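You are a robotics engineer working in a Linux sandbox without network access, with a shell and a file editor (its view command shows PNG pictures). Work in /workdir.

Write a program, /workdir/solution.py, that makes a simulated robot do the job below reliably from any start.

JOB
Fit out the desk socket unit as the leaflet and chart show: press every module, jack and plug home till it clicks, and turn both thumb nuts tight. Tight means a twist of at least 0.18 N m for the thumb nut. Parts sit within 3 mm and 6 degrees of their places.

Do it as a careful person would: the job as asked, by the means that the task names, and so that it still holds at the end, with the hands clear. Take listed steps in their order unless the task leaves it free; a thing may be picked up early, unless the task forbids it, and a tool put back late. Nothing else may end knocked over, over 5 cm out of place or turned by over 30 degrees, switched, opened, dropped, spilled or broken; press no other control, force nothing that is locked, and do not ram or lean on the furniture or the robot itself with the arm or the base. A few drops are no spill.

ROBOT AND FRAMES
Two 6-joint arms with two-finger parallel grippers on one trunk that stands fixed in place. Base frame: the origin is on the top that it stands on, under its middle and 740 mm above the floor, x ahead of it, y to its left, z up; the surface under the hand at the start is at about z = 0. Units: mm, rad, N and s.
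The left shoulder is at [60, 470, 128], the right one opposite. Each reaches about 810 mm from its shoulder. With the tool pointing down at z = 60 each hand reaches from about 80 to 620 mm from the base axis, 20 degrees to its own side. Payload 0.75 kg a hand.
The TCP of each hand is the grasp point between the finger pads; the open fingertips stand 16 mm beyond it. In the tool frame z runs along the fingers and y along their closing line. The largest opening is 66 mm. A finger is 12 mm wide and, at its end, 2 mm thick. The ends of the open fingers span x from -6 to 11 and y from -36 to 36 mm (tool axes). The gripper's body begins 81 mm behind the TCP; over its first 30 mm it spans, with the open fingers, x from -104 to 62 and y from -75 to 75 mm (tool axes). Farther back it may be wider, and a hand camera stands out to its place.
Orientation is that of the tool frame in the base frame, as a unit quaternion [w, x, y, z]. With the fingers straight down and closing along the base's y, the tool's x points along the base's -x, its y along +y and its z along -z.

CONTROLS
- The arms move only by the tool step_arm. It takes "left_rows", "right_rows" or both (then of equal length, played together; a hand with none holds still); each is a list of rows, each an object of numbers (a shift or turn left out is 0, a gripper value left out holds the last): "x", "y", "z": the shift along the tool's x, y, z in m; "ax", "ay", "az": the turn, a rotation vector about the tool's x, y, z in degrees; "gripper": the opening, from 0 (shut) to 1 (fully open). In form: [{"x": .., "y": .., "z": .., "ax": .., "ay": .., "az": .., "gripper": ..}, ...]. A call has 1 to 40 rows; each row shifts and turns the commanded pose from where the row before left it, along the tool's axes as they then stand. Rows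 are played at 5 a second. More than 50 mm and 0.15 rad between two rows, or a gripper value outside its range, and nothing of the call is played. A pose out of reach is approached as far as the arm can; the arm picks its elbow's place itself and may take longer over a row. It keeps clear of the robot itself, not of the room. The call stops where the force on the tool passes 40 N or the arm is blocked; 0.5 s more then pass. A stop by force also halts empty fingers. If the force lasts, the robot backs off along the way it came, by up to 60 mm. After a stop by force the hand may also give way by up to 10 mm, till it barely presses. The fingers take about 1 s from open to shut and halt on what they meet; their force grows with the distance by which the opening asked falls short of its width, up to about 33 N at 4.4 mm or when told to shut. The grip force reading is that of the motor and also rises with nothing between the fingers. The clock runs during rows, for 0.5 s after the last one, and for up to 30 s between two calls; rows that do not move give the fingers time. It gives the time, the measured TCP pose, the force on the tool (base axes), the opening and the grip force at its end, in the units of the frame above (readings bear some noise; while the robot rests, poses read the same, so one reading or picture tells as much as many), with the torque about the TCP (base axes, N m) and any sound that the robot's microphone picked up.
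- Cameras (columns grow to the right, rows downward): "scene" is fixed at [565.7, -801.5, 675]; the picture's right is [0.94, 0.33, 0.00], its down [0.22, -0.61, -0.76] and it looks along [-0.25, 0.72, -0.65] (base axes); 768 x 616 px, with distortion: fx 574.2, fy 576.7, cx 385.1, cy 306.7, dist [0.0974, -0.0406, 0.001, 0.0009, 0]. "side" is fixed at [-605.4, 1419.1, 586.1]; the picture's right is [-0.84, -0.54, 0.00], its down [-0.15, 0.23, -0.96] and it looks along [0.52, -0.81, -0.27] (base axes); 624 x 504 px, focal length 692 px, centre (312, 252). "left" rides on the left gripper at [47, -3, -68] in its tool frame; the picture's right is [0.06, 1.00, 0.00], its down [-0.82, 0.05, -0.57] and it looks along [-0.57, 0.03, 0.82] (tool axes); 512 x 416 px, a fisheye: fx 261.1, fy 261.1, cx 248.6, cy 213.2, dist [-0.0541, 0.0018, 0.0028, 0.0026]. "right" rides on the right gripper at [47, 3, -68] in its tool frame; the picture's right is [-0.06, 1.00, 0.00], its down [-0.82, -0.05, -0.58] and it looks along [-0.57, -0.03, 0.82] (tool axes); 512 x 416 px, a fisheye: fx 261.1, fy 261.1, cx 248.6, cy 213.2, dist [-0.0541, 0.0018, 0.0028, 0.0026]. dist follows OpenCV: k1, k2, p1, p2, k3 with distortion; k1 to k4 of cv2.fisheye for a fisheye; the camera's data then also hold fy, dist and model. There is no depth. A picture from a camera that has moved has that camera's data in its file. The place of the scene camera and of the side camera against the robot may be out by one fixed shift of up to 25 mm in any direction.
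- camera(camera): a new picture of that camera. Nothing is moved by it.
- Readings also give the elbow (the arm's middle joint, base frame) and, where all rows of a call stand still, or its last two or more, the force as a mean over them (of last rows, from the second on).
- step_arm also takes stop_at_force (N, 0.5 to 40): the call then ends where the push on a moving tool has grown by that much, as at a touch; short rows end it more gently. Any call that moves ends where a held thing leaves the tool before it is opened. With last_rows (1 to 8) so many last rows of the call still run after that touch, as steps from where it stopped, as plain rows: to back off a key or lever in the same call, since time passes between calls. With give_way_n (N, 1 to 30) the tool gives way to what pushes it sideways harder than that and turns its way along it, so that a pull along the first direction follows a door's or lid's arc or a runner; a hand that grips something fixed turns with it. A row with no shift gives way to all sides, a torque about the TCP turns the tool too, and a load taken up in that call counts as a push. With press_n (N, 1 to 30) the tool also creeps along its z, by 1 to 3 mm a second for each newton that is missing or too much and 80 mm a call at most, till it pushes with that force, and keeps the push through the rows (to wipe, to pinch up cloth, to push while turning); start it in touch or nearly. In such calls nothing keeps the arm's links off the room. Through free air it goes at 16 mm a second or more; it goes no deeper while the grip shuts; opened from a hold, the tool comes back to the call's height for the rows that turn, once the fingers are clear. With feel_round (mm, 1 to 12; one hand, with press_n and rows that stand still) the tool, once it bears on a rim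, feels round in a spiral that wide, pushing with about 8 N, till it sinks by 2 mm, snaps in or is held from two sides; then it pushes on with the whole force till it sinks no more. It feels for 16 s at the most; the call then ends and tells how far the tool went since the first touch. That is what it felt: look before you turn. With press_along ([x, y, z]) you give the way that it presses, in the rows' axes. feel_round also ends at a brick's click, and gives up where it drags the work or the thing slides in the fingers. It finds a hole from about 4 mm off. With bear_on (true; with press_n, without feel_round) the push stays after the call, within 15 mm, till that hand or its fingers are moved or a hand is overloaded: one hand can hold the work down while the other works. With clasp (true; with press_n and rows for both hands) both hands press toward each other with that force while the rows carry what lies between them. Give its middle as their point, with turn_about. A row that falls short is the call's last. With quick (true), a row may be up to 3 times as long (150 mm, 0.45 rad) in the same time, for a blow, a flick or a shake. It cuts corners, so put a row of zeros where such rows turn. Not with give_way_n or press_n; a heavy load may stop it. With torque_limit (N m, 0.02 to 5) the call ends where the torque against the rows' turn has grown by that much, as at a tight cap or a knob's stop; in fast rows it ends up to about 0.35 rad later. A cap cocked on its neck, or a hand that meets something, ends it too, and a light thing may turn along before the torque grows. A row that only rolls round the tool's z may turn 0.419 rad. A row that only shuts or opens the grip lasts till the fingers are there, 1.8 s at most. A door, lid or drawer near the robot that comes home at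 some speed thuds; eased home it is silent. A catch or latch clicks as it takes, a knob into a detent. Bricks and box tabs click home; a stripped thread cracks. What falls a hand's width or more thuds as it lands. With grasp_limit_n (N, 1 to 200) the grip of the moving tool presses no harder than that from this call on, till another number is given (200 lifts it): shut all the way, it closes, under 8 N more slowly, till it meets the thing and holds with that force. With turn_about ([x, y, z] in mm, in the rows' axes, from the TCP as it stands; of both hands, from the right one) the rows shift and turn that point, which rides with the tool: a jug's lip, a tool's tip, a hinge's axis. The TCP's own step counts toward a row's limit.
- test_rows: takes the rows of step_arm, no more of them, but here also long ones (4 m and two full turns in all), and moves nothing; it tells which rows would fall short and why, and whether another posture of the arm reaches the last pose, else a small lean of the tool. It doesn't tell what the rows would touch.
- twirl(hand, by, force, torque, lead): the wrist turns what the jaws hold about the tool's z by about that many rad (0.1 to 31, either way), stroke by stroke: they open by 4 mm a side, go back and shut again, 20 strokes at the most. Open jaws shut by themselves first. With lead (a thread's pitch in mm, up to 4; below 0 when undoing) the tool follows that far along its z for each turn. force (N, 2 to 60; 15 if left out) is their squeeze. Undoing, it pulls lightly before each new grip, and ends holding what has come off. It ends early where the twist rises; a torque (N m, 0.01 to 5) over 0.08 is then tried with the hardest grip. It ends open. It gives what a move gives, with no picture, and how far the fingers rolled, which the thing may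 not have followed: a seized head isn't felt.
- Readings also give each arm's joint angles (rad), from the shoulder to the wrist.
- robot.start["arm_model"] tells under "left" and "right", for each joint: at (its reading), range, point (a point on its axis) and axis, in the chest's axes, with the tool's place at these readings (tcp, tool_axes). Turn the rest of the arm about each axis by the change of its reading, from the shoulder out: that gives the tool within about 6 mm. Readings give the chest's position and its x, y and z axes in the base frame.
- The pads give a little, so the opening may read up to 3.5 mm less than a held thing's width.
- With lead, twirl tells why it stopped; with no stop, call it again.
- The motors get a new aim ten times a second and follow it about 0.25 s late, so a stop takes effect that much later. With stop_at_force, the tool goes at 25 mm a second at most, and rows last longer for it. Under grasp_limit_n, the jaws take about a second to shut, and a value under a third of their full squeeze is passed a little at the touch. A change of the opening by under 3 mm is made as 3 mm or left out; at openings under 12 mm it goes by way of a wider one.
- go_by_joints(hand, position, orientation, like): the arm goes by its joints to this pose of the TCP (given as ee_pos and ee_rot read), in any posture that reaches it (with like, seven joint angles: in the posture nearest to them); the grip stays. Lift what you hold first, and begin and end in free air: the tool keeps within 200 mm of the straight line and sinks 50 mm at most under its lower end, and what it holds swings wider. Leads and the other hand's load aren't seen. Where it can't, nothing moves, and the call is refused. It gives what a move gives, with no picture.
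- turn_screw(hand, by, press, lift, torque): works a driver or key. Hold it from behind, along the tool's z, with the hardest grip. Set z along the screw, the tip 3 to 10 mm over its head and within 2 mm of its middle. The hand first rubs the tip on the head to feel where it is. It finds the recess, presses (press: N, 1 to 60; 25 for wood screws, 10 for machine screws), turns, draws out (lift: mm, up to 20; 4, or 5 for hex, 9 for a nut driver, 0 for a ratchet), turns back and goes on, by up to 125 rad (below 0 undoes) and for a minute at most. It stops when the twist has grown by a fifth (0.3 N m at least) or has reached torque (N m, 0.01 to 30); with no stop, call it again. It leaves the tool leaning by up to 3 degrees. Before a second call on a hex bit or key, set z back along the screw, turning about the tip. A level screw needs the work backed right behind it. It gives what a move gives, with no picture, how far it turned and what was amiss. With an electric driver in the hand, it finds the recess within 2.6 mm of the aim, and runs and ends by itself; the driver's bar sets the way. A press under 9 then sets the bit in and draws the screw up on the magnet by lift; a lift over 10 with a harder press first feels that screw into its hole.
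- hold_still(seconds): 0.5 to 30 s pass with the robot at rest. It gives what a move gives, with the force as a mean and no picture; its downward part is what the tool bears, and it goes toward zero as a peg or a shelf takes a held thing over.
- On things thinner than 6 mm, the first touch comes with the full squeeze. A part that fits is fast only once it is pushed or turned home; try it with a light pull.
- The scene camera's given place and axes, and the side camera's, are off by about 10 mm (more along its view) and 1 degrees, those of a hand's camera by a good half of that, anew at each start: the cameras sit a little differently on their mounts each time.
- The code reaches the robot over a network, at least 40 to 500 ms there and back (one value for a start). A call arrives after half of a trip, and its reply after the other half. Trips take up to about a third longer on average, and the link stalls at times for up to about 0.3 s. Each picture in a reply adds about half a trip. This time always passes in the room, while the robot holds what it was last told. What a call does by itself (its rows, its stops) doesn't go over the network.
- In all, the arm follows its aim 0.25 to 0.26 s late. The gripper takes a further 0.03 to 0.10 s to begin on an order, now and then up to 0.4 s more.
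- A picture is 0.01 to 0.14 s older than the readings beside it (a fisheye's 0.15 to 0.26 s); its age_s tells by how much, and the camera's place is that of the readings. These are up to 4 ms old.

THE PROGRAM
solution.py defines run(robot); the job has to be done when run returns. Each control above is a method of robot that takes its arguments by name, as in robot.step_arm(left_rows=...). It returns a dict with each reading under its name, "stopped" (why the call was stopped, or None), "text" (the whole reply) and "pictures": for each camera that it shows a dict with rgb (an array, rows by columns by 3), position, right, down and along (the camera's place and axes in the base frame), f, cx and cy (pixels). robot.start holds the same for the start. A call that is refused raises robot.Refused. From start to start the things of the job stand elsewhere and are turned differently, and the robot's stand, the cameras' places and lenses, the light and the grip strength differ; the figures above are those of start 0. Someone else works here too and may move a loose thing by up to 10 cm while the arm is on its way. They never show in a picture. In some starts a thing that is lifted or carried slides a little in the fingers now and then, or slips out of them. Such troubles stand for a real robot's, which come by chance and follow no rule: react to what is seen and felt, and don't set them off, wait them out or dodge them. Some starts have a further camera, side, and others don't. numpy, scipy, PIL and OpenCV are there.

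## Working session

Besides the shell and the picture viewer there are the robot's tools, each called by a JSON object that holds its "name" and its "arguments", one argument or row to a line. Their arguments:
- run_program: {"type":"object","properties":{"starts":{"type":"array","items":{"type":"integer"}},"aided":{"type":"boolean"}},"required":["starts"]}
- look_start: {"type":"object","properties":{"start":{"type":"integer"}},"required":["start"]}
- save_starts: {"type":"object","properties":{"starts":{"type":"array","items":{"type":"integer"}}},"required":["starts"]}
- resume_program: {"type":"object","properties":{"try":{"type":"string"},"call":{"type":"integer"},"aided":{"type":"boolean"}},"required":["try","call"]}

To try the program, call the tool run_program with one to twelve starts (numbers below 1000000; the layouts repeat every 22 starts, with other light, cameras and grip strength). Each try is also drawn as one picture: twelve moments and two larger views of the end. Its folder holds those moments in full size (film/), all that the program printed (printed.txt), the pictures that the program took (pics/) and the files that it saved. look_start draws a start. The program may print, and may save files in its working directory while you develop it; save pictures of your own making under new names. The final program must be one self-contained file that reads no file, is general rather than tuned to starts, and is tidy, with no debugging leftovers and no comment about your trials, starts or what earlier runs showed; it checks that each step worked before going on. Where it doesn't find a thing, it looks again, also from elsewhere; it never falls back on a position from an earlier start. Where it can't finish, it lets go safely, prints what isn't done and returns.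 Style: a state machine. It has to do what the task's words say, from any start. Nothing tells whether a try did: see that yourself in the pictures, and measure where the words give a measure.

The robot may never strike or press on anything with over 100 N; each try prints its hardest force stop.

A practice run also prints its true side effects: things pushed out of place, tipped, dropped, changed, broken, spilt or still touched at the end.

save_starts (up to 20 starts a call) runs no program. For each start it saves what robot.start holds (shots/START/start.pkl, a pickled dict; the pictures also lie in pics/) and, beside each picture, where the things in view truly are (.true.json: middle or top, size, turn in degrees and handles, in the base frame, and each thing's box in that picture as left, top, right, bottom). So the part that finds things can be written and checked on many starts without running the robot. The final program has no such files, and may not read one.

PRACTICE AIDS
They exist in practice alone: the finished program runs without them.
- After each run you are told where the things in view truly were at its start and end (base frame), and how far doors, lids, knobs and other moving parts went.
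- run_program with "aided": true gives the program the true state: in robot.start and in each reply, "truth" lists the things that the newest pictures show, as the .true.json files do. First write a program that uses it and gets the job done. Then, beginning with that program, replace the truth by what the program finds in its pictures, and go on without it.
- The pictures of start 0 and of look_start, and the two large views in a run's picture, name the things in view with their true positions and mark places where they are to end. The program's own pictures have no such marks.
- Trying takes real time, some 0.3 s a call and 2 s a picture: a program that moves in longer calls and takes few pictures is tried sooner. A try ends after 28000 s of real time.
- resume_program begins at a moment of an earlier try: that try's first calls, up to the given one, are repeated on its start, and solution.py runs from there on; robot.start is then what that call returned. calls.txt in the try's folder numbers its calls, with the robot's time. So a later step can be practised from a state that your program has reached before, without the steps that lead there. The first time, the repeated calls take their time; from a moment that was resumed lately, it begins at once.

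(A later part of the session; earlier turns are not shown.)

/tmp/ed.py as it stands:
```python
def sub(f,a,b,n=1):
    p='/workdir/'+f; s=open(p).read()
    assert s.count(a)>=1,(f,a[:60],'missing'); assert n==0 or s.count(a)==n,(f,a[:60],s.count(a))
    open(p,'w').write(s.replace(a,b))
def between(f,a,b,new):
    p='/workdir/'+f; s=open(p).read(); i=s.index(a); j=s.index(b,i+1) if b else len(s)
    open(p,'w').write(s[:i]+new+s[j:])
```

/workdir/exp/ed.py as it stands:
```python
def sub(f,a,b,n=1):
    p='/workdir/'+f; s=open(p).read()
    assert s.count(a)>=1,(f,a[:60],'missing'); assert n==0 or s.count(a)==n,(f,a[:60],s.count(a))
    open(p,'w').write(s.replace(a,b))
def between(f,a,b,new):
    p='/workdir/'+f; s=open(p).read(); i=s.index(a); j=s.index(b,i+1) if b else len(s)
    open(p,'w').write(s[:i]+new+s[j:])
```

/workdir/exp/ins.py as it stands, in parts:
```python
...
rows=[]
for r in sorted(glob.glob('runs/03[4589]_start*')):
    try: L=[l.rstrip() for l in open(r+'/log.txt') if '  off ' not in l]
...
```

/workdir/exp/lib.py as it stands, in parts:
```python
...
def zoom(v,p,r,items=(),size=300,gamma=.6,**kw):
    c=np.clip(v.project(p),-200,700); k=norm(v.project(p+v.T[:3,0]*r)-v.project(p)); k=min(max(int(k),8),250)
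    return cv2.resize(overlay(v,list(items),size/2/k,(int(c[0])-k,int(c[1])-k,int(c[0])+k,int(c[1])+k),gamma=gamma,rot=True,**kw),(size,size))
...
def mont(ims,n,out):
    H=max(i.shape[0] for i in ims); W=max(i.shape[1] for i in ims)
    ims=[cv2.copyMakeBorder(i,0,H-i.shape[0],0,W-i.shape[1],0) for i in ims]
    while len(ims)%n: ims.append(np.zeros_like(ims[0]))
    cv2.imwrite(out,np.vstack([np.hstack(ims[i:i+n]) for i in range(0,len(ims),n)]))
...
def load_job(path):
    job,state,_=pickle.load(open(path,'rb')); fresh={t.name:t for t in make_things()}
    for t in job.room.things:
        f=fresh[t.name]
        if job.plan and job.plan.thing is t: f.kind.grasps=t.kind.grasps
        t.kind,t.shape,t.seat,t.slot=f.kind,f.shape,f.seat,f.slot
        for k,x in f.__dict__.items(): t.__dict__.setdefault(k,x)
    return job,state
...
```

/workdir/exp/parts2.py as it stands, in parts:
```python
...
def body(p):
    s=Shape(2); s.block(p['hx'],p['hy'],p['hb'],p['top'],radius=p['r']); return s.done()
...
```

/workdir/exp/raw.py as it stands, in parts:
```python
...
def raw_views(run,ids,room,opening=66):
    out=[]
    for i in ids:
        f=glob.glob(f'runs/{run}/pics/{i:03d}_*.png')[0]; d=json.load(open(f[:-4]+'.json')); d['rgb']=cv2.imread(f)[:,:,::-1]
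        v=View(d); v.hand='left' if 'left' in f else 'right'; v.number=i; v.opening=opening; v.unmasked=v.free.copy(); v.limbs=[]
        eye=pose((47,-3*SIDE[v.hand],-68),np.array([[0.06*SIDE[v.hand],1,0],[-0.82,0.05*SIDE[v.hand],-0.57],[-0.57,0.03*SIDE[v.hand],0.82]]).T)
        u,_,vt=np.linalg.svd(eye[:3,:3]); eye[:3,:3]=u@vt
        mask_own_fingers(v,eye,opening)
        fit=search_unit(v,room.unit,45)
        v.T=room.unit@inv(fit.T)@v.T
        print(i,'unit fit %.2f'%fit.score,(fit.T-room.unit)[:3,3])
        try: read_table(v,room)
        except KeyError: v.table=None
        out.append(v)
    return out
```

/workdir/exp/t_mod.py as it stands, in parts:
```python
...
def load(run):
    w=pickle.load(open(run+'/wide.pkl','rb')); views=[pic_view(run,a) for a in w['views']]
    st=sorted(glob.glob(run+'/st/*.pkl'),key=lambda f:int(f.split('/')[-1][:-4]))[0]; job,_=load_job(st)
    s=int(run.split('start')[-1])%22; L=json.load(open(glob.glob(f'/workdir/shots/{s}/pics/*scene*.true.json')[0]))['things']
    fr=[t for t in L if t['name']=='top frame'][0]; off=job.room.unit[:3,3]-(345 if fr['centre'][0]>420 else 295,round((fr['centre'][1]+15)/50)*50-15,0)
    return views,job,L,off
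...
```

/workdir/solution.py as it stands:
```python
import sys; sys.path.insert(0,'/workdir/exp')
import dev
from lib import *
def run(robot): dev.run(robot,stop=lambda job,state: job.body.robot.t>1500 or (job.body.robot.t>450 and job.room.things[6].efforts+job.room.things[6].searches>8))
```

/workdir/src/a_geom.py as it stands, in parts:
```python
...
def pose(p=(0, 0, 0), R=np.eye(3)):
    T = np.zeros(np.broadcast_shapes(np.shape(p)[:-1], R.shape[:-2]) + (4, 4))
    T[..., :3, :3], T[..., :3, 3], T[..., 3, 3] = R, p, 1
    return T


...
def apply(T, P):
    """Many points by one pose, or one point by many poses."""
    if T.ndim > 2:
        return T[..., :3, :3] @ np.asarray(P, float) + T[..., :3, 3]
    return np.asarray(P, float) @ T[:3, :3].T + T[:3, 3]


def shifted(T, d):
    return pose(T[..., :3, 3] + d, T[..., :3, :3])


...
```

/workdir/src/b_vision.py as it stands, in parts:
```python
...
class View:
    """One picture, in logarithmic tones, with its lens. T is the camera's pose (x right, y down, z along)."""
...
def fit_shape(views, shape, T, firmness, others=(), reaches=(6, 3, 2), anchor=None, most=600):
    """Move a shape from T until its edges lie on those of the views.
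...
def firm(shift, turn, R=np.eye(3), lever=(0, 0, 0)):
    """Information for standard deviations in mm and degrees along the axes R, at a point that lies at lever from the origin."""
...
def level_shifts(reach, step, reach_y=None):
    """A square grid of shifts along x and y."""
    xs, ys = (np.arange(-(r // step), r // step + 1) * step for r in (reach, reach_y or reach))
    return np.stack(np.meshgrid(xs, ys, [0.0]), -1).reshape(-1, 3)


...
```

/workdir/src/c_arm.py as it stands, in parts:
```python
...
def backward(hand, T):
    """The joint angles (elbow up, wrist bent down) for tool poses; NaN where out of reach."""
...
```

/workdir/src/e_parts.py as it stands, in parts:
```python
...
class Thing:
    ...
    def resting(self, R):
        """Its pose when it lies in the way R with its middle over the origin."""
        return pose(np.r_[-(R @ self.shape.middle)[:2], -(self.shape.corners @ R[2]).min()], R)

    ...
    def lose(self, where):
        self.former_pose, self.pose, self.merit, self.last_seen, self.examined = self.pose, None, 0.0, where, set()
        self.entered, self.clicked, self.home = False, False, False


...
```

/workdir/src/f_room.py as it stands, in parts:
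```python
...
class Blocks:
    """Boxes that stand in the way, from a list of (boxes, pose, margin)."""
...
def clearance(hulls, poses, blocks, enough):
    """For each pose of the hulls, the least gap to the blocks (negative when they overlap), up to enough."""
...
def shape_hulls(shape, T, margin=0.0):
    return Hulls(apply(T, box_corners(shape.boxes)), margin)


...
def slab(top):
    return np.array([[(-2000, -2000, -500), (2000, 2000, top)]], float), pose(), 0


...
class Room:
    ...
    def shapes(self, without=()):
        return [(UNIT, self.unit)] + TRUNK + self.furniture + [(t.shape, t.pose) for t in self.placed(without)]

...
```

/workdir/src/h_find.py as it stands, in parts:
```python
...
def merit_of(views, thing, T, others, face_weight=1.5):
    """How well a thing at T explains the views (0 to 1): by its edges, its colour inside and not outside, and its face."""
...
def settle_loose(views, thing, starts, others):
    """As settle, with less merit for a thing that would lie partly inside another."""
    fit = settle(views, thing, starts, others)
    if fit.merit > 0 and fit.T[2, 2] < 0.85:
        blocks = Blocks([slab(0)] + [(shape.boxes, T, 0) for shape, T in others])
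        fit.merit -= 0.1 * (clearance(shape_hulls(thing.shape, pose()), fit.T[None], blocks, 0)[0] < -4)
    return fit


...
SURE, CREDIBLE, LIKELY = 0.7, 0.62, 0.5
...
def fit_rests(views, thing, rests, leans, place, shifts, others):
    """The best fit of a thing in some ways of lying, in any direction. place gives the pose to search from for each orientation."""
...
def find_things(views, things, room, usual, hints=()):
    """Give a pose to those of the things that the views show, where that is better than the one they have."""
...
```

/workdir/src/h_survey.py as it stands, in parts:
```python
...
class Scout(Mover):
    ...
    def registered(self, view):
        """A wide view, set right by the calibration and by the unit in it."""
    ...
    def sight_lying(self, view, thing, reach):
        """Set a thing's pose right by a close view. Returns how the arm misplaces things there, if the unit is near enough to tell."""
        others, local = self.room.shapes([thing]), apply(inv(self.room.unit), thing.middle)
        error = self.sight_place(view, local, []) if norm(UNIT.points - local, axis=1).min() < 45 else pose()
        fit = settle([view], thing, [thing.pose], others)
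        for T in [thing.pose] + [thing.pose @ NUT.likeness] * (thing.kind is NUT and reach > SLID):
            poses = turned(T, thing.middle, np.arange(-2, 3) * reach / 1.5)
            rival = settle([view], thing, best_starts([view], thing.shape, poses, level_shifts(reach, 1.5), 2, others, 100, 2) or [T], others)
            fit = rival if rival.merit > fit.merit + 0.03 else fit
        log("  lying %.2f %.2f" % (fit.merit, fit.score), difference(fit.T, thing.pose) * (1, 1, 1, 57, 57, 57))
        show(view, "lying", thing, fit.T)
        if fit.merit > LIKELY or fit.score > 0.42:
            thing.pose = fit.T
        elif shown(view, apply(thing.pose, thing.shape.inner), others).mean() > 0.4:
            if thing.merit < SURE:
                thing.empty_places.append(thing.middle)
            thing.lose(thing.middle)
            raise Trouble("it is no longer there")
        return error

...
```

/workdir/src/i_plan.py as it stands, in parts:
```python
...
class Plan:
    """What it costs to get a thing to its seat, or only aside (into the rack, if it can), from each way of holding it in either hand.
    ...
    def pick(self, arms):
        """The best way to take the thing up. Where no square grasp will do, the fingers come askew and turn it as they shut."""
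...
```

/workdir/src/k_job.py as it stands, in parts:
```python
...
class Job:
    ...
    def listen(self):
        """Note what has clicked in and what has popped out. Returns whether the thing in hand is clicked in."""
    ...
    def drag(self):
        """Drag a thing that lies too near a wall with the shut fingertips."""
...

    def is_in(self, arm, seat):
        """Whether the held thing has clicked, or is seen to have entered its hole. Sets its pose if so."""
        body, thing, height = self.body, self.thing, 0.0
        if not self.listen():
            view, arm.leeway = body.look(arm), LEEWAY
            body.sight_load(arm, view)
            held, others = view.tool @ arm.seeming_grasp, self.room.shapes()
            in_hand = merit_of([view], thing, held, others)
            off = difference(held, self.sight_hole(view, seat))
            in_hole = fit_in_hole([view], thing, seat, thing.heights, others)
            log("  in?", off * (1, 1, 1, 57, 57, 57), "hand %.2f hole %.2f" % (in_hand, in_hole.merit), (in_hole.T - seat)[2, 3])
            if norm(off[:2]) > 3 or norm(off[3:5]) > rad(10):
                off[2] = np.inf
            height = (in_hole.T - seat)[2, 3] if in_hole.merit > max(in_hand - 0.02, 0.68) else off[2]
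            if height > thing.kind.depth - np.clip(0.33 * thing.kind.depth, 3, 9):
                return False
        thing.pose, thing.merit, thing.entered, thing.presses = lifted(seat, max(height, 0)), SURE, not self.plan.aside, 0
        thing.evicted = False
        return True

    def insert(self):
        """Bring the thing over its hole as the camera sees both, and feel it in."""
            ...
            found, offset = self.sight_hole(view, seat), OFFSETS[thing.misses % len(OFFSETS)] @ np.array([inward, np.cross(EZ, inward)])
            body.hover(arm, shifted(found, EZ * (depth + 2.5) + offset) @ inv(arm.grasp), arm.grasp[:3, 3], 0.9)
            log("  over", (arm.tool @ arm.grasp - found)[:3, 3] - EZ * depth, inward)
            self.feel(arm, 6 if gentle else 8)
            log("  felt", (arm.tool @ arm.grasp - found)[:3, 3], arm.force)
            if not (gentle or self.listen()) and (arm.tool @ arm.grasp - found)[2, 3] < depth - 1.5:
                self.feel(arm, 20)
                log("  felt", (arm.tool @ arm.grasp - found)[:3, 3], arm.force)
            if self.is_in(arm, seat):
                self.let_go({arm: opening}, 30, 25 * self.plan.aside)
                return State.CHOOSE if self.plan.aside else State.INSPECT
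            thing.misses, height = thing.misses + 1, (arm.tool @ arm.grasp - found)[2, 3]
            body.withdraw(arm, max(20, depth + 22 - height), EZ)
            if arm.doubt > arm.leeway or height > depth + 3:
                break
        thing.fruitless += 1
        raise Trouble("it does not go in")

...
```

```bash
cd /workdir; ls -la --time-style=full-iso runs/044_start120/calls.txt runs/044_start120/solution.py runs/044_start120/st | head -8 | cut -c25-; ./lg 044_start120 505 640 | cut -c1-140 | head -130
```

```text
 13329 1970-01-01 00:00:00.000000000 +0000 runs/044_start120/calls.txt
   238 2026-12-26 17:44:19.306512189 +0000 runs/044_start120/solution.py



    4096 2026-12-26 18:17:31.581798124 +0000 .
    4096 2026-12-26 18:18:28.455810135 +0000 ..
 1430378 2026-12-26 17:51:23.388220609 +0000 141.pkl
505   seated 0.84 0.67 [-0.9 0.0 4.9 -0.2 -0.6 -0.2]
508   touch 2 2.07 [-2.1 -1.4 12.4]
509   touch 3 2.07 [-1.1 -0.8 14.7]
513   push 7 63.8 [-0.2 -0.6 3.3]
516   touch 2 0.94 [-0.5 -0.1 6.3]
517   touch 3 0.94 [-1.3 -2.4 7.5]
517   proud 0.94
519   INSPECT green jack
520   seated 0.83 0.68 [-0.8 0.5 5.3 -0.2 -0.6 -0.2]
521   pick 1.1 right site 36.0 18 open 34.0 tilt 15 skew 0 [183.2 -44.8 39.7]
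523   lying 0.88 0.80 [0.2 -0.5 -0.1 -0.0 0.1 0.5]
523   pick 0.7 right site 36.0 18 open 34.0 tilt 15 skew 0 [183.4 -45.3 39.7]
526   lying 0.83 0.66 [-0.0 -0.2 -0.1 -0.1 -0.2 0.5]
529   shut 17.1 18 [1.1 2.8 0.5]
531   load 0.76 0.53 [-0.8 -0.3 0.1] [0.3 -0.1 -0.2] 17.1 best 0.79 0.61 [-1.2 -0.3 1.5] [0.2 0.9 -0.1]
531   next 0.5 right tilt 15
531   INSERT memory stick
535   load 0.82 0.62 [-0.9 -0.1 -0.3] [0.2 -0.1 -0.1] 17.1
537   over [-0.2 -0.4 1.9] [-0.5 -0.9 0.0]
538   TEXT [1.6, -0.8, -5.1]
539   felt [2.3 0.3 3.4] [-1.2 -1.6 -1.3]
540   load 0.68 0.35 [0.3 -0.1 -0.2] [0.0 0.9 -0.1] 17.1 best 0.84 0.75 [-2.4 -0.5 5.5] [0.3 -5.8 -0.2]
540   in? [5.7 -0.3 -1.8 0.2 -6.1 -0.4] hand 0.84 hole 0.74 -0.3
541   TROUBLE Trouble('it does not go in')
541   RECOVER memory stick
543   CHECK_HOLD memory stick
547   load 0.59 0.39 [0.6 0.0 -0.4] [0.2 2.1 -0.1] 16.8 best 0.73 0.61 [1.2 0.2 -3.0] [0.4 0.3 -0.7]
547   load 0.80 0.60 [-0.2 0.5 0.2] [-0.2 -0.3 0.1] 16.8
548   next 1.7 right tilt 15
548   INSERT memory stick
552   load 0.75 0.55 [-0.1 -0.0 0.0] [-0.1 0.2 -0.1] 16.8 best 0.82 0.67 [-0.7 0.2 2.8] [-0.3 2.3 -0.1]
553   CHECK_HOLD memory stick
557   load 0.71 0.57 [-0.1 -0.3 0.5] [-0.2 0.2 -0.3] 16.8 best 0.74 0.58 [0.3 0.6 0.3] [-0.2 0.4 -0.2]
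557   load 0.82 0.63 [-0.2 0.7 0.2] [-0.3 -0.3 0.1] 16.8
558   next 1.7 right tilt 15
558   INSERT memory stick
562   load 0.71 0.45 [-0.1 0.1 0.1] [-0.2 0.1 -0.0] 16.8 best 0.80 0.65 [-4.0 0.0 8.3] [0.0 -6.9 0.1]
563   over [-0.1 0.1 1.5] [-0.5 -0.9 0.0]
564   TEXT [0.2, 0.4, -2.2] | sank
565   felt [0.1 0.9 6.2] [-0.5 -0.3 -1.3]
566   load 0.73 0.49 [0.2 0.1 -0.1] [-0.3 0.6 0.1] 17.1 best 0.86 0.81 [-3.7 0.1 8.8] [-0.1 -6.2 0.1]
566   in? [-5.3 1.1 -1.3 0.0 6.2 -0.8] hand 0.86 hole 0.74 5.6
567   TROUBLE Trouble('it does not go in')
567   RECOVER memory stick
569   CHECK_HOLD memory stick
573   load 0.72 0.61 [-0.3 -0.1 0.4] [-0.2 -0.5 -0.2] 17.1
573   load 0.72 0.48 [-0.5 0.1 0.4] [-0.2 -0.7 -0.1] 17.1 best 0.82 0.66 [-1.4 0.0 4.8] [-0.3 2.8 0.1]
574   next 6.7 right tilt 15
574   INSERT memory stick
578   load 0.83 0.68 [-0.5 0.7 0.2] [-0.5 -0.6 0.1] 17.1
579   over [-0.8 -1.3 1.7] [-0.5 -0.9 0.0]
580   TEXT [0.9, -0.4, -4.9]
581   felt [0.7 0.7 5.3] [0.1 -0.9 -1.0]
582   load 0.73 0.51 [0.3 -0.3 -0.0] [0.2 0.2 -0.2] 16.8 best 0.82 0.78 [-3.7 -0.2 8.5] [0.1 -6.3 -0.1]
582   in? [6.1 -0.5 -2.2 -0.5 -5.8 -0.4] hand 0.82 hole 0.75 1.0
583   TROUBLE Trouble('it does not go in')
583   RECOVER memory stick
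585   CHECK_HOLD memory stick
589   load 0.71 0.59 [0.4 -0.1 0.6] [-0.2 0.9 -0.4] 16.8
589   load 0.76 0.56 [0.4 -0.1 0.0] [-0.1 0.1 0.0] 16.8 best 0.80 0.62 [-0.4 0.1 5.2] [-0.3 4.9 0.1]
590   next 12.8 right tilt 15
590   INSERT memory stick
594   load 0.74 0.51 [0.5 0.5 -0.1] [-0.5 0.8 0.0] 16.8 best 0.81 0.64 [0.1 0.5 2.8] [-0.4 3.3 0.0]
597   over [0.7 -0.6 2.7] [-0.5 -0.9 0.0]
598   TEXT [-2.2, -1.5, -4.7]
599   felt [-0.0 0.0 6.1] [-0.9 0.0 -0.7]
600   load 0.70 0.41 [0.7 0.0 -0.2] [-0.2 1.1 0.1] 16.8 best 0.86 0.80 [-2.7 -0.1 8.6] [-0.0 -4.7 -0.1]
600   in? [-5.4 1.0 -1.7 1.7 4.9 0.3] hand 0.86 hole 0.73 6.2
601   TROUBLE Trouble('it does not go in')
601   RECOVER memory stick
603   CHECK_HOLD memory stick
607   load 0.71 0.59 [0.5 0.0 0.4] [-0.3 0.9 -0.4] 16.8 best 0.74 0.61 [0.7 0.7 0.2] [-0.2 1.0 -0.3]
607   load 0.84 0.54 [0.4 0.6 0.0] [-0.4 0.3 0.1] 16.8
608   next 22.7 right tilt 16
609   TEXT the held thing left the tool
612   TROUBLE Trouble('a thing left the fingers')
612   RECOVER memory stick
614   SEEK memory stick
614   seek 0 ((memory stick, 0.00, None))
616   seek 1 ((memory stick, 0.00, None))
616   seek 1 ((memory stick, 0.00, None))
616   seek 1 ((memory stick, 0.00, None))
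618   seek 2 ((memory stick, 0.75, [249.0 -298.0 10.0]))
618   pick 5.5 right site 17.0 18 open 34.0 tilt 13 skew 0 [248.6 -298.1 10.2]
620   lying 0.73 0.37 [-1.8 -2.7 -0.1 -0.2 0.1 0.2]
620   pick 5.2 right site 17.0 18 open 34.0 tilt 13 skew 0 [246.8 -300.6 10.0]
623   lying 0.68 0.27 [-0.7 -0.7 -0.1 -0.1 0.3 1.0]
625   shut 16.8 18 [-0.3 -0.5 -0.4]
627   load 0.77 0.52 [-0.3 0.2 -0.0] [-0.0 1.1 -0.3] 16.8
627   next 3.5 right tilt 106
627   HAND_OVER memory stick
627   meet [343.6 -55.9 120.1] site 36.0 9 V 106
629   load 0.73 0.44 [-0.1 0.3 0.1] [0.0 0.0 0.1] 16.8 best 0.80 0.59 [-1.6 -0.1 3.5] [7.9 -1.3 -1.2]
629   CHECK_HOLD memory stick
633   load 0.55 0.34 [-0.3 0.3 -0.5] [-0.1 1.9 -0.5] 16.8 best 0.59 0.49 [-1.8 -0.3 7.6] [0.2 -3.8 -0.1]
633   load 0.64 0.50 [-0.0 -0.2 0.1] [0.2 -0.3 -0.1] 16.8 best 0.76 0.52 [-6.6 -0.0 -4.3] [0.4 11.6 0.7]
634   END
```

```bash
cd /workdir; sed -i "s#runs/03\[4589\]_start\*#runs/0[34][045789]_start*#" exp/ins.py; python exp/ins.py | cut -c1-400; cat > exp/ins2.py <<'E'
import pickle,collections,numpy as np
rows=pickle.load(open('v/ins.pkl','rb'))
D={'switch':30,'socket':30,'module':30,'carrier':30,'jack':18,'nut':6.5,'plug':15.8,'charger':19.5,'stick':9,'receiver':10,'dongle':9}
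G={'switch':'M','socket':'M','module':'M','carrier':'M','stick':'S','receiver':'S','dongle':'S'}
c=collections.defaultdict(list)
for run,t,name,off,hand,hole,hh,fz,rel,sm in rows:
    k=name.split()[-1]; d=D[k]; lim=d-np.clip(.33*d,3,9); off=np.array(off)
    a=fz<lim+1; b=hole>.68 and hh<=lim; cc=np.linalg.norm(off[:2])<=3 and np.linalg.norm(off[3:5])<=10 and off[2]<=lim
    c[G.get(k,k),'a'*int(a)+'b'*int(b)+'c'*int(cc),'rel' if rel else 'kept'].append((run,t,k,off[:3].tolist(),hand,hole,hh,fz,sm))
for k in sorted(c):
    print(k,len(c[k]),'lost',sum(1 for r in c[k] if r[-1] and r[-1][0]<.56))
    if (len(k[1])>=2)!=(k[2]=='rel'):
        for r in c[k][:12]: print('     ',r)
E
python exp/ins2.py
```

```text
[(('carrier', 'kept', ''), 18), (('carrier', 'released', ''), 31), (('charger', 'kept', ''), 22), (('charger', 'released', ''), 28), (('dongle', 'released', ''), 2), (('jack', 'kept', ''), 6), (('jack', 'released', ''), 101), (('module', 'kept', ''), 13), (('module', 'released', ''), 15), (('nut', 'kept', ''), 9), (('nut', 'released', ''), 68), (('plug', 'kept', ''), 3), (('plug', 'released', ''),
('M', '', 'kept') 34 lost 0
('M', 'a', 'kept') 24 lost 0
('M', 'ab', 'kept') 2 lost 0
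      ('035_start53', '655', 'switch', [-0.8, -3.9, 5.5], 0.72, 0.69, 1.7, 1.3, None)
      ('038_start79', '986', 'switch', [-0.3, -7.3, 5.0], 0.73, 0.69, 0.0, -0.3, None)
('M', 'ab', 'rel') 2 lost 0
('M', 'abc', 'rel') 46 lost 0
('M', 'ac', 'rel') 14 lost 0
('S', '', 'kept') 2 lost 0
('S', 'a', 'kept') 7 lost 0
('S', 'ab', 'kept') 6 lost 0
      ('038_start87', '1227', 'stick', [-0.0, 0.6, 6.5], 0.77, 0.7, 5.1, 6.3, None)
      ('039_start95', '1187', 'stick', [3.0, -0.8, -1.9], 0.79, 0.71, 5.4, -2.2, None)
      ('039_start95', '1207', 'stick', [3.7, -1.1, -2.0], 0.79, 0.69, 5.5, -2.2, None)
      ('044_start120', '1259', 'stick', [5.7, -0.3, -1.8], 0.84, 0.74, -0.3, 3.4, None)
      ('044_start120', '1325', 'stick', [-5.3, 1.1, -1.3], 0.86, 0.74, 5.6, 6.2, None)
      ('044_start120', '1371', 'stick', [6.1, -0.5, -2.2], 0.82, 0.75, 1.0, 5.3, None)
('S', 'ab', 'rel') 5 lost 0
('S', 'abc', 'rel') 70 lost 0
('S', 'ac', 'kept') 3 lost 0
      ('035_start50', '3227', 'stick', [-1.0, 0.8, 2.4], 0.72, 0.77, 7.0, 2.2, None)
      ('039_start83', '2396', 'stick', [0.3, 0.7, 3.4], 0.71, 0.71, 6.5, 3.3, None)
      ('039_start83', '2441', 'stick', [-0.5, 0.6, 1.2], 0.7, 0.75, 6.2, 1.2, None)
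('S', 'ac', 'rel') 18 lost 0
('charger', '', 'kept') 5 lost 0
('charger', 'a', 'kept') 14 lost 0
('charger', 'a', 'rel') 1 lost 0
      ('038_start79', '2389', 'charger', [4.5, -0.5, 4.2], 0.7, 0.68, 4.5, 3.7, (0.76, 3.8))
('charger', 'ab', 'kept') 3 lost 0
      ('038_start73', '2151', 'charger', [-25.7, -0.8, 1.0], 0.83, 0.76, 4.2, 3.0, None)
      ('038_start86', '2706', 'charger', [0.0, 5.3, 0.8], 0.75, 0.69, 2.5, 2.4, None)
      ('039_start99', '2356', 'charger', [-0.5, 3.9, 2.3], 0.8, 0.72, 3.3, 2.4, None)
('charger', 'ab', 'rel') 6 lost 0
('charger', 'abc', 'rel') 20 lost 0
('charger', 'ac', 'rel') 1 lost 0
('jack', '', 'kept') 3 lost 0
('jack', 'ab', 'kept') 3 lost 0
      ('035_start54', '1012', 'jack', [-4.9, 0.2, 1.9], 0.77, 0.73, 3.3, 1.8, None)
      ('039_start85', '1388', 'jack', [0.5, 14.8, 32.0], 0.82, 0.74, 1.3, 1.1, None)
      ('039_start85', '1457', 'jack', [0.2, -7.6, -1.5], 0.77, 0.74, 1.4, 1.3, None)
('jack', 'abc', 'rel') 101 lost 0
('nut', '', 'kept') 3 lost 0
('nut', 'a', 'kept') 6 lost 0
('nut', 'ab', 'rel') 1 lost 0
('nut', 'abc', 'rel') 66 lost 0
('nut', 'ac', 'rel') 1 lost 0
('plug', '', 'kept') 3 lost 0
('plug', 'abc', 'rel') 3 lost 0
```

```bash
cd /workdir; cat >> exp/ins2.py <<'E'
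print()
for k in (('M','a','kept'),('charger','a','kept'),('S','a','kept')):
    for r in c[k]: print(*r[:-1])
E
python exp/ins2.py | tail -46
```

```text
035_start44 412 socket [-0.2, -5.1, 24.4] 0.69 0.43 29.5 21.4
035_start44 472 socket [-0.3, -11.8, 23.1] 0.7 0.41 8.0 10.9
035_start48 220 carrier [-0.0, 8.5, 24.0] 0.79 0.35 5.9 18.4
035_start48 536 carrier [0.1, -14.5, 25.5] 0.74 0.28 3.7 15.2
035_start48 755 switch [0.8, 11.3, 21.4] 0.7 0.36 13.4 12.4
035_start50 284 socket [0.5, -6.9, 23.8] 0.71 0.4 6.6 17.2
035_start50 344 socket [-0.2, -9.4, 22.1] 0.6 0.26 1.4 14.4
035_start50 549 module [-0.1, -6.3, 23.9] 0.75 0.52 29.2 19.4
035_start50 900 switch [0.9, -4.6, 3.5] 0.67 0.66 -0.9 0.0
035_start50 1004 switch [0.4, -6.4, 21.9] 0.78 0.02 2.1 16.0
035_start51 796 module [1.0, -3.2, 1.3] 0.54 0.63 2.1 1.3
035_start54 282 module [-0.6, -17.2, 13.2] 0.69 0.24 13.2 12.1
035_start54 556 carrier [0.0, -11.6, 22.7] 0.73 0.14 8.5 13.4
035_start55 282 socket [0.4, -6.0, 22.6] 0.69 0.36 2.4 16.6
035_start61 1336 module [-0.2, 0.9, 21.1] 0.76 0.63 22.7 19.9
038_start71 716 module [0.1, -1.3, 23.8] 0.86 0.55 21.8 21.4
038_start73 650 socket [0.2, -6.3, 21.9] 0.68 0.4 1.0 14.7
038_start79 878 switch [-0.1, -8.8, 5.9] 0.71 0.61 3.2 1.3
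038_start80 453 carrier [-0.4, 5.4, 23.8] 0.8 0.33 19.0 19.6
039_start92 255 module [0.8, -4.7, 24.7] 0.71 0.17 9.7 18.9
039_start92 386 socket [0.3, 15.3, 25.0] 0.81 0.41 14.2 12.4
039_start92 589 carrier [-0.8, -7.6, 24.2] 0.86 0.26 9.7 18.1
039_start96 656 module [0.1, 3.2, 19.9] 0.79 0.54 20.1 17.7
044_start112 320 socket [3.6, 0.3, 1.0] 0.62 0.58 1.4 0.4
038_start86 2743 charger [-0.4, 4.5, 2.1] 0.75 0.57 3.6 2.6
038_start86 2779 charger [0.4, 5.7, -0.7] 0.67 0.66 2.1 0.2
039_start90 2461 charger [0.6, 6.6, 0.3] 0.7 0.56 -1.4 0.2
039_start90 2507 charger [9.4, 13.3, 0.6] 0.67 0.54 13.5 2.7
039_start90 2554 charger [4.6, -1.3, 1.0] 0.69 0.51 7.5 1.2
039_start90 2618 charger [3.0, 4.5, 1.1] 0.7 0.59 18.1 0.8
039_start90 2667 charger [4.5, 12.5, 1.0] 0.7 0.53 17.3 1.0
039_start90 2715 charger [3.1, 5.3, 1.3] 0.69 0.58 5.3 1.7
039_start90 2797 charger [6.3, 12.3, 1.2] 0.71 0.56 18.2 1.1
039_start90 2841 charger [3.7, 10.0, 1.4] 0.73 0.55 17.8 0.5
039_start90 2886 charger [9.1, 12.9, 1.1] 0.71 0.53 18.9 1.3
039_start90 2949 charger [7.5, 12.5, 1.5] 0.71 0.52 9.2 2.1
039_start90 2995 charger [5.3, 13.2, 1.0] 0.71 0.53 9.3 1.4
039_start90 3043 charger [6.4, 6.5, 1.0] 0.72 0.56 6.4 0.6
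038_start67 3168 receiver [5.1, -0.8, 9.0] 0.54 0.43 0.7 4.6
038_start67 3252 receiver [-4.0, -10.4, 0.3] 0.67 0.55 -0.9 -5.7
038_start67 3372 receiver [-10.7, -9.3, -2.9] 0.51 0.45 6.7 -13.5
039_start95 1235 stick [4.0, -0.7, -1.8] 0.8 0.68 2.4 -2.3
039_start98 1856 receiver [3.7, 0.0, 10.3] 0.62 0.54 9.4 6.3
039_start99 2616 receiver [-0.5, 0.4, 10.9] 0.64 0.53 2.9 5.9
044_start120 1421 stick [-5.4, 1.0, -1.7] 0.86 0.73 6.2 6.1
```

```bash
cd /workdir; sed -n 1,110p src/c_arm.py; grep -n "def look" -A22 src/*.py | head -60; cat runs/043_start120/pics/107_right.json | tr -d ' \n' | cut -c1-500; ls runs/044_start120/st | sort -n | head -8 | tr '\n' ' '
```

```text
# ---------------------------------------------------------------- the arms' geometry and its errors

SIDE = {"left": 1, "right": -1}
UPPER, FOREARM, WRIST = np.array([60.0, 0, 300]), 300.0, 199.75
JOINT_LOW = np.array([-1.12, -1.70, 0.40, -2.95, 0.22, -3.0])
JOINT_HIGH = np.array([1.32, 1.17, 2.65, 2.95, 2.10, 3.0])
USUAL = np.array([0.6, 0.3, 1.3, 0, 1.5, 0])
ERROR_SD = np.r_[np.radians([1.0, 1.0, 1.0, 2.0, 2.0, 2.0]), np.radians([0.01, 0.1, 0.15, 0.4, 0.5, 1.0]), np.radians([0.2] * 6),
                 [4, 4, 4], np.radians([0.5] * 3), [3, 3, 3], np.radians([0.45] * 3)]


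def shoulder(hand):
    return np.array([60.0, 470.0 * SIDE[hand], 128.0])


def links(hand, q):
    """The poses of the upper arm, the forearm and the tool, for an arm without errors."""
    s, q = -SIDE[hand], np.moveaxis(q, -1, 0)
    upper = pose(shoulder(hand), rot_z(s * q[0]) @ rot_y(q[1]))
    forearm = upper @ pose(UPPER, rot_y(q[2]) @ rot_z(s * q[3]))
    return upper, forearm, forearm @ pose(EZ * FOREARM, rot_y(q[4])) @ pose(EZ * WRIST, rot_z(s * q[5]))


def forward(hand, q):
    return links(hand, q)[2]


def chain(hand, q):
    """A point on each joint's axis, the axes, and the tool's pose."""
    s, (upper, forearm, T) = -SIDE[hand], links(hand, q)
    foot, elbow, wrist = upper[:3, 3], forearm[:3, 3], T[:3, 3] - WRIST * T[:3, 2]
    return (np.array([foot, foot, elbow, wrist, wrist, wrist]),
            np.array([s * EZ, upper[:3, 1], upper[:3, 1], s * forearm[:3, 2], forearm[:3, 1], s * T[:3, 2]]), T)


def backward(hand, T):
    """The joint angles (elbow up, wrist bent down) for tool poses; NaN where out of reach."""
    s = -SIDE[hand]
    w = T[..., :3, 3] - T[..., :3, 2] * WRIST - shoulder(hand)
    upper, offset = math.hypot(UPPER[0], UPPER[2]), math.atan2(UPPER[0], UPPER[2])
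    c = ((w * w).sum(-1) - upper ** 2 - FOREARM ** 2) / (2 * upper * FOREARM)
    bend, swing = np.arccos(np.where(np.abs(c) > 1, np.nan, c)), np.arctan2(w[..., 1], w[..., 0])
    lean = np.arctan2(norm(w[..., :2], axis=-1), w[..., 2]) - np.arctan2(FOREARM * np.sin(bend), upper + FOREARM * c)
    M = rot_y(-lean - bend) @ rot_z(-swing) @ T[..., :3, :3]
    return np.stack([s * swing, lean - offset, bend + offset, s * np.arctan2(M[..., 1, 2], M[..., 0, 2]),
                     np.arccos(np.clip(M[..., 2, 2], -1, 1)), s * np.arctan2(M[..., 2, 1], -M[..., 2, 0])], -1)


def strain(q):
    """A cost for joints near their ends; infinite beyond them."""
    room = np.nan_to_num(np.minimum(q - JOINT_LOW, JOINT_HIGH - q), nan=-1)
    cost = 3 * np.exp(-np.maximum(room, 0) / (0.03, 0.05, 0.06, 0.1, 0.1, 0.08)).sum(-1)
    return np.where(room.min(-1) > 0, cost + 0.1 * np.nan_to_num(q[..., 3]) ** 2, np.inf)


def weight_torques(points, axes, T):
    """Roughly what the arm's own weight asks of each joint, in N m."""
    centres = np.array([0.3 * points[1] + 0.7 * points[2], 0.45 * points[2] + 0.55 * points[3], apply(T, (-10, 0, -110))])
    loads = np.array([0.8, 1.0, 0.9]) * 9.81e-3 * (np.arange(6)[:, None] <= (1, 2, 5))
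    levers = (loads[:, :, None] * (centres - points[:, None])).sum(1)
    return levers[:, 0] * axes[:, 1] - levers[:, 1] * axes[:, 0]


class Geometry:
    """Where an arm's camera and fingers truly are at given joint readings.

    The errors are each joint's offset, sag and scale, the stand's shift and turn, and those of the camera's mount.
    eye is the camera's pose against the fingers, as the camera itself sees them."""

    def __init__(self, hand, mount):
        self.hand, self.given_mount, self.eye = hand, mount, mount
        self.set_errors(np.zeros(len(ERROR_SD)))

    def set_errors(self, x):
        self.errors = x
        self.stand = nudged(pose(shoulder(self.hand)), x[18:24]) @ pose(-shoulder(self.hand))
        self.mount = nudged(self.given_mount, x[24:30])
        self.fingers = self.mount @ inv(self.eye)

    def joint_error(self, q):
        x = self.errors
        return x[:6] + x[6:12] * weight_torques(*chain(self.hand, q)) + x[12:18] * (q - USUAL)

    def tool(self, q):
        return self.stand @ forward(self.hand, q + self.joint_error(q)) @ self.fingers

    def rough_links(self, q):
        upper, forearm, T = links(self.hand, q + self.errors[:6] + self.errors[12:18] * (q - USUAL))
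        return self.stand @ upper, self.stand @ forearm, self.stand @ T @ self.fingers

    def rough_joints(self, T):
        q = backward(self.hand, inv(self.stand) @ T @ inv(self.fingers)) - self.errors[:6]
        return q - self.errors[12:18] * (q - USUAL)

    def joints(self, T):
        """The readings that put the tool at T; NaN where out of reach."""
        q = backward(self.hand, inv(self.stand) @ T @ inv(self.fingers))
        return q - self.joint_error(q - self.joint_error(q - self.errors[:6]))

    def slopes(self, q, about):
        """The tool's pose, and how each error nudges a thing that rides with the camera at the point about."""
        load = weight_torques(*chain(self.hand, q))
        points, axes, T = chain(self.hand, q + self.joint_error(q))
        points, axes, T = apply(self.stand, points), axes @ self.stand[:3, :3].T, self.stand @ T

        def turning(axes, points):
            return np.vstack([np.cross(axes, about - points).T, axes.T])

src/e_rcontrol.py:202:    def look(self, arm):
src/e_rcontrol.py-203-        view = View(self.robot.camera(camera=arm.hand)["pictures"][arm.hand])
src/e_rcontrol.py-204-        geometry, self.pictures = arm.geometry, self.pictures + 1
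src/e_rcontrol.py-205-        arm.read_picture(view)
src/e_rcontrol.py-206-        view.number, view.hand, view.q, view.opening, view.tool = self.pictures, arm.hand, arm.q, arm.width, arm.tool
src/e_rcontrol.py-207-        view.T = view.tool @ geometry.eye
src/e_rcontrol.py-208-        view.unmasked = view.free.copy()
src/e_rcontrol.py-209-        mask_own_fingers(view, geometry.eye, arm.width)
src/e_rcontrol.py-210-        return view
--
src/h_survey.py:41:    def look(self, arm):
src/h_survey.py-42-        view = super().look(arm)
src/h_survey.py-43-        view.table, view.limbs = self.room.table_tints.get(arm.hand), self.limbs(self.other(arm)) + self.limbs(arm)[:1]
src/h_survey.py-44-        return view
src/h_survey.py-45-
src/h_survey.py-46-    def calibrate(self, arm, calibration, reach):
src/h_survey.py-47-        """Look at the unit in several postures, and at the hand's own fingers."""
src/h_survey.py-48-        room, side, views, good = self.room, SIDE[arm.hand], [], 0
src/h_survey.py-49-        for x, y, distance in ((None, None, None),) + CALIBRATION_SIGHTS:
src/h_survey.py-50-            goal = self.vantage(arm, apply(room.unit, (x, y * side, 30)), distance, views, 0.3)[0] if views else pose((270, 70 * side, 200), DOWN)
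src/h_survey.py-51-            if goal is None:
src/h_survey.py-52-                continue
src/h_survey.py-53-            self.travel(arm, goal, OPENING)
src/h_survey.py-54-            views.append(self.look(arm))
src/h_survey.py-55-            fit = search_unit(views[-1], room.unit, (reach, 24, 24, 12)[min(good, 3)])
src/h_survey.py-56-            log("cal", arm.hand, "%.2f" % fit.score, difference(fit.T, room.unit)[:3])
src/h_survey.py-57-            if fit.score > 0.5:
src/h_survey.py-58-                calibration.add(views[-1], fit)
src/h_survey.py-59-                calibration.solve(3)
src/h_survey.py-60-                room.unit, good = calibration.unit, good + 1
src/h_survey.py-61-        if good < 4:
src/h_survey.py-62-            raise Trouble("the unit is not to be seen")
src/h_survey.py-63-        arm.geometry.eye = see_fingers(views[:3], arm.geometry)
{"position":[81.9,59.6,159.5],"right":[0.005,0.9996,-0.0275],"down":[0.9946,-0.0079,-0.1035],"along":[-0.1037,-0.0268,-0.9943],"f":261.1,"cx":248.6,"cy":213.2,"fy":261.1,"dist":[-0.0541,0.0018,0.0028,0.0026],"model":"fisheye","age_s":0.216}
66.pkl 81.pkl 85.pkl 86.pkl 141.pkl 146.pkl 154.pkl 156.pkl 
```

```bash
cd /workdir; cat > exp/replay.py <<'E'
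# register raw pictures of a clean run with the calibration of a dev run on the same start
from exp.lib import *
import json
def replay_views(job,run,ids):
    out=[]
    for i in ids:
        f=glob.glob(f'runs/{run}/pics/{i:03d}_*.png')[0]; d=json.load(open(f[:-4]+'.json')); d['rgb']=cv2.imread(f)[:,:,::-1]
        v=View(d); v.hand='left' if 'left' in f else 'right'; g=job.body.arms[v.hand].geometry
        u,_,vt=np.linalg.svd(v.T[:3,:3]); v.T[:3,:3]=u@vt
        v.q=backward(v.hand,v.T@inv(g.given_mount)); v.number=1000+i; v.opening=66; v.unmasked=v.free.copy(); v.limbs=[]
        v.table=job.room.table_tints.get(v.hand); out.append(job.body.registered(v))
    return out
E
cat > exp/t120.py <<'E'
from exp.replay import *
job,state=load_job('runs/044_start120/st/66.pkl'); room=job.room
b=room.things[6]; print(b.name,b.middle)
b.lose(np.array([18.,114,21]))
vs=replay_views(job,'043_start120',[100,103,107,109,113])
for n in (2,4,5):
    b.lose(np.array([18.,114,21])); find_things(vs[:n],[b],room,False,[])
    print(n,b.merit,None if b.pose is None else (b.middle,b.pose[2,:3]))
T=b.pose
pickle.dump(T,open('v/T120.pkl','wb'))
mont([zoom(v,np.array([30,50,23.]),70,[(b.shape,T)] if T is not None else [],size=320) for v in vs[:4]],4,'v/a.png')
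if T is not None:
    others=room.shapes([b])
    for v in vs[:4]: print(merit_of([v],b,T,others),fit_shape([v],b.shape,T,firm(.7,.2),others,reaches=(3,)).score)
    blocks = Blocks([slab(0)] + [(shape.boxes, T_, 0) for shape, T_ in others]); print('gap',clearance(shape_hulls(b.shape,pose()),T[None],blocks,5))
    plan=Plan(job.body,b); p=plan.pick(job.arms); print('pick',p.cost,'drag',plan.drag(job.arms).cost)
E
time python exp/t120.py
```

```text
blank module [ 15.77 114.07  21.09]
2 0.5556941578986621 (array([42.64, 65.13, 29.87]), array([-0.01,  0.21,  0.98]))
4 0.5675489930304567 (array([35.84, 60.94, 20.82]), array([-0.  ,  0.01,  1.  ]))
5 0.579761591014694 (array([35.77, 60.78, 20.63]), array([-0.  ,  0.02,  1.  ]))
0.6220299452604681 0.3804152901671178
0.6000930550135853 0.366070583662141
0.6321334388767298 0.41326772657931105
0.6308237091677991 0.41691567786821937
gap [-12.37]
pick 17.45459474860643 drag inf
real	0m34.693s
user	0m34.656s
sys	0m0.216s
```

View /workdir/v/a.png

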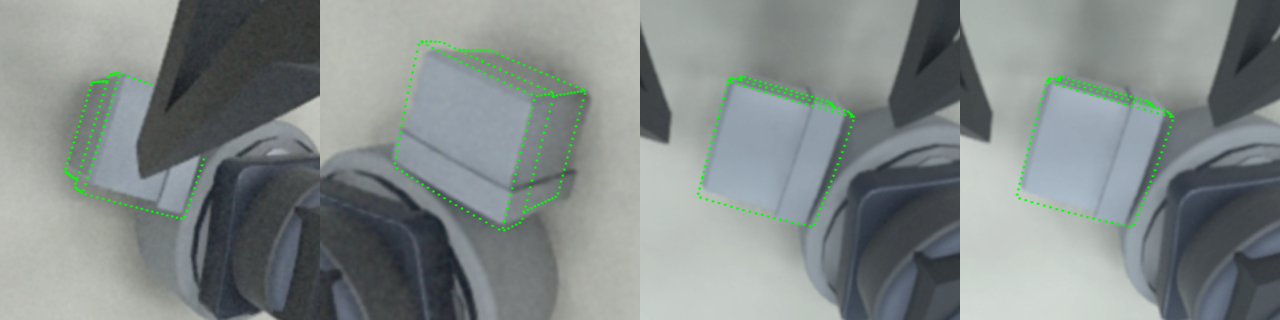

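```bash
cd /workdir; cat > exp/t120b.py <<'E'
from exp.replay import *
job,state=load_job('runs/044_start120/st/66.pkl'); room=job.room
b=room.things[6]
b.lose(np.array([18.,114,21]))
vs=replay_views(job,'043_start120',[100,103,107,109])
others=room.shapes([b]); spot=np.array([38.,62,0])
blocks = Blocks([slab(0)] + [(shape.boxes, T_, 0) for shape, T_ in others])
for R in b.kind.rests:
    fit=fit_rests(vs,b,[R],LEANS[:1],lambda R: shifted(b.resting(R), spot), level_shifts(8 + b.shape.radius / 6, 2.5), others)
    print(R[2],'%.2f %.2f'%(fit.merit,fit.score),apply(fit.T,b.shape.middle),fit.T[:3,2],merit_of(vs,b,fit.T,others),clearance(shape_hulls(b.shape,pose()),fit.T[None],blocks,5))
    if abs(R[2,2])<.5: T=fit.T
b.pose=T
mont([zoom(v,np.array([30,50,23.]),70,[(b.shape,T)],size=320) for v in vs[:4]],4,'v/a.png')
plan=Plan(job.body,b); p=plan.pick(job.arms); print('pick',p.cost,p.arm.hand,plan.grasps.points[p.number],(p.pose@p.tool)[:3,2],p.opening,'drag',plan.drag(job.arms).cost)
E
time python exp/t120b.py
```

```text
[0. 0. 1.] 0.61 0.32 [35.5  59.23 21.39] [-0.01 -0.01  1.  ] 0.6145998418195784 [-14.32]
[0.   1.   0.07] 0.55 0.54 [38.41 61.37 22.44] [-0.28 -0.96  0.06] 0.7481078869152193 [-10.23]
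[-1.    0.    0.07] 0.55 0.55 [38.41 61.29 22.57] [-0.28 -0.96  0.07] 0.747389582215395 [-10.42]
[ 0.  0. -1.] 0.45 0.32 [37.78 62.6  21.97] [-0.02 -0.   -1.  ] 0.6464097093505146 [-10.39]
pick 11.78495854344772 left [ 0.  0. 12.] [-0.53 -0.54 -0.66] 65.7 drag inf
real	0m3.181s
user	0m3.296s
sys	0m0.152s
```

View /workdir/v/a.png

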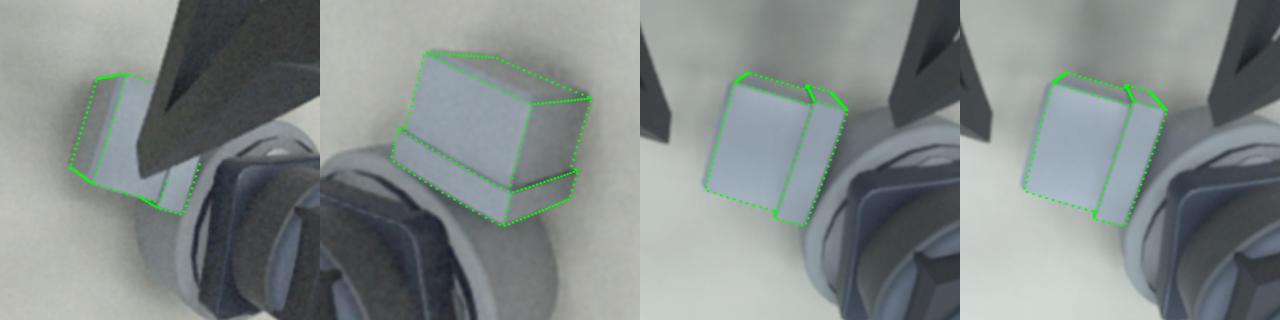

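```bash
cd /workdir; cat > /tmp/e.py <<'E'
import sys; sys.path.insert(0,'exp')
from ed import sub
sub('src/h_find.py','''        blocks = Blocks([slab(0)] + [(shape.boxes, T, 0) for shape, T in others])
''','''        blocks = Blocks([slab(0)] + [(shape.boxes, T, 0) for shape, T in others if shape not in dict(TRUNK)])
''')
sub('src/h_find.py','''    """As settle, with less merit for a thing that would lie partly inside another."""''','''    """As settle, with less merit for a thing that would lie partly inside another; the trunk's shape is too rough to tell."""''')
sub('src/k_job.py','''    def is_in(self, arm, seat):
        """Whether the held thing has clicked, or is seen to have entered its hole. Sets its pose if so."""
        body, thing, height = self.body, self.thing, 0.0
        if not self.listen():
''','''    def is_in(self, arm, seat, felt):
        """Whether the held thing has clicked, or else has entered its hole both by the height felt and as seen. Sets its pose if so."""
        body, thing, height = self.body, self.thing, 0.0
        if not self.listen():
''')
sub('src/k_job.py','''            height = (in_hole.T - seat)[2, 3] if in_hole.merit > max(in_hand - 0.02, 0.68) else off[2]
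            if height > thing.kind.depth - np.clip(0.33 * thing.kind.depth, 3, 9):
''','''            seen = (in_hole.T - seat)[2, 3]
            trusted = in_hole.merit > max(in_hand - 0.02, 0.68) or (in_hole.merit > CREDIBLE and abs(seen - felt) < 4 and seen < off[2])
            height = seen if trusted else off[2]
            if max(height, felt - 1) > thing.kind.depth - np.clip(0.33 * thing.kind.depth, 3, 9):
''')
sub('src/k_job.py','''            if self.is_in(arm, seat):
''','''            height = (arm.tool @ arm.grasp - found)[2, 3]
            if self.is_in(arm, seat, height):
''')
sub('src/k_job.py','''            thing.misses, height = thing.misses + 1, (arm.tool @ arm.grasp - found)[2, 3]
''','''            thing.misses += 1
''')
E
python /tmp/e.py; python exp/t120.py; grep -n "class Shape" -A6 src/*.py | head -12; grep -i "charger" runs/044_start112/log.txt | head -12 | cut -c1-220; ls runs | awk -F'_start' '$2%22==2' | tr '\n' ' '
```

```text
blank module [ 15.77 114.07  21.09]
2 0.5556941578986621 (array([42.64, 65.13, 29.87]), array([-0.01,  0.21,  0.98]))
4 0.5675489930304567 (array([35.84, 60.94, 20.82]), array([-0.  ,  0.01,  1.  ]))
5 0.579761591014694 (array([35.77, 60.78, 20.63]), array([-0.  ,  0.02,  1.  ]))
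0.6220299452604681 0.3804152901671178
0.6000930550135853 0.366070583662141
0.6321334388767298 0.41326772657931105
0.6308237091677991 0.41691567786821937
gap [-12.37]
pick 17.45459474860643 drag inf
src/b_vision.py:86:class Shape:
src/b_vision.py-87-    """A rigid thing: points on its edges for finding it, and boxes that fill it.
src/b_vision.py-88-
src/b_vision.py-89-    A sharp edge shows when either of its faces does, a contour when just one does, a crease when both do."""
src/b_vision.py-90-
src/b_vision.py-91-    def __init__(self, pitch):
src/b_vision.py-92-        self.pitch = pitch
65 139 27 unit [344.4 -67.1 0.0] ((charger, 0.56))
65 139 56 seek 30 ((charger, 0.63, [282.0 -16.0 19.0]))
69 179 71 seek 32 ((charger, 0.58, [234.0 118.0 2.0]))
69 179 72 seek 32 ((charger, 0.00, None))
72 205 73 seek 33 ((charger, 0.00, None))
74 212 75 seek 34 ((charger, 0.00, None))
77 225 81 seek 35 ((charger, 0.00, None))
79 234 87 seek 36 ((charger, 0.64, [236.0 -300.0 16.0]))
83 251 95 seek 38 ((charger, 0.62, [236.0 -300.0 16.0]))
031_start2 035_start46 039_start90 043_start112 044_start112 
```

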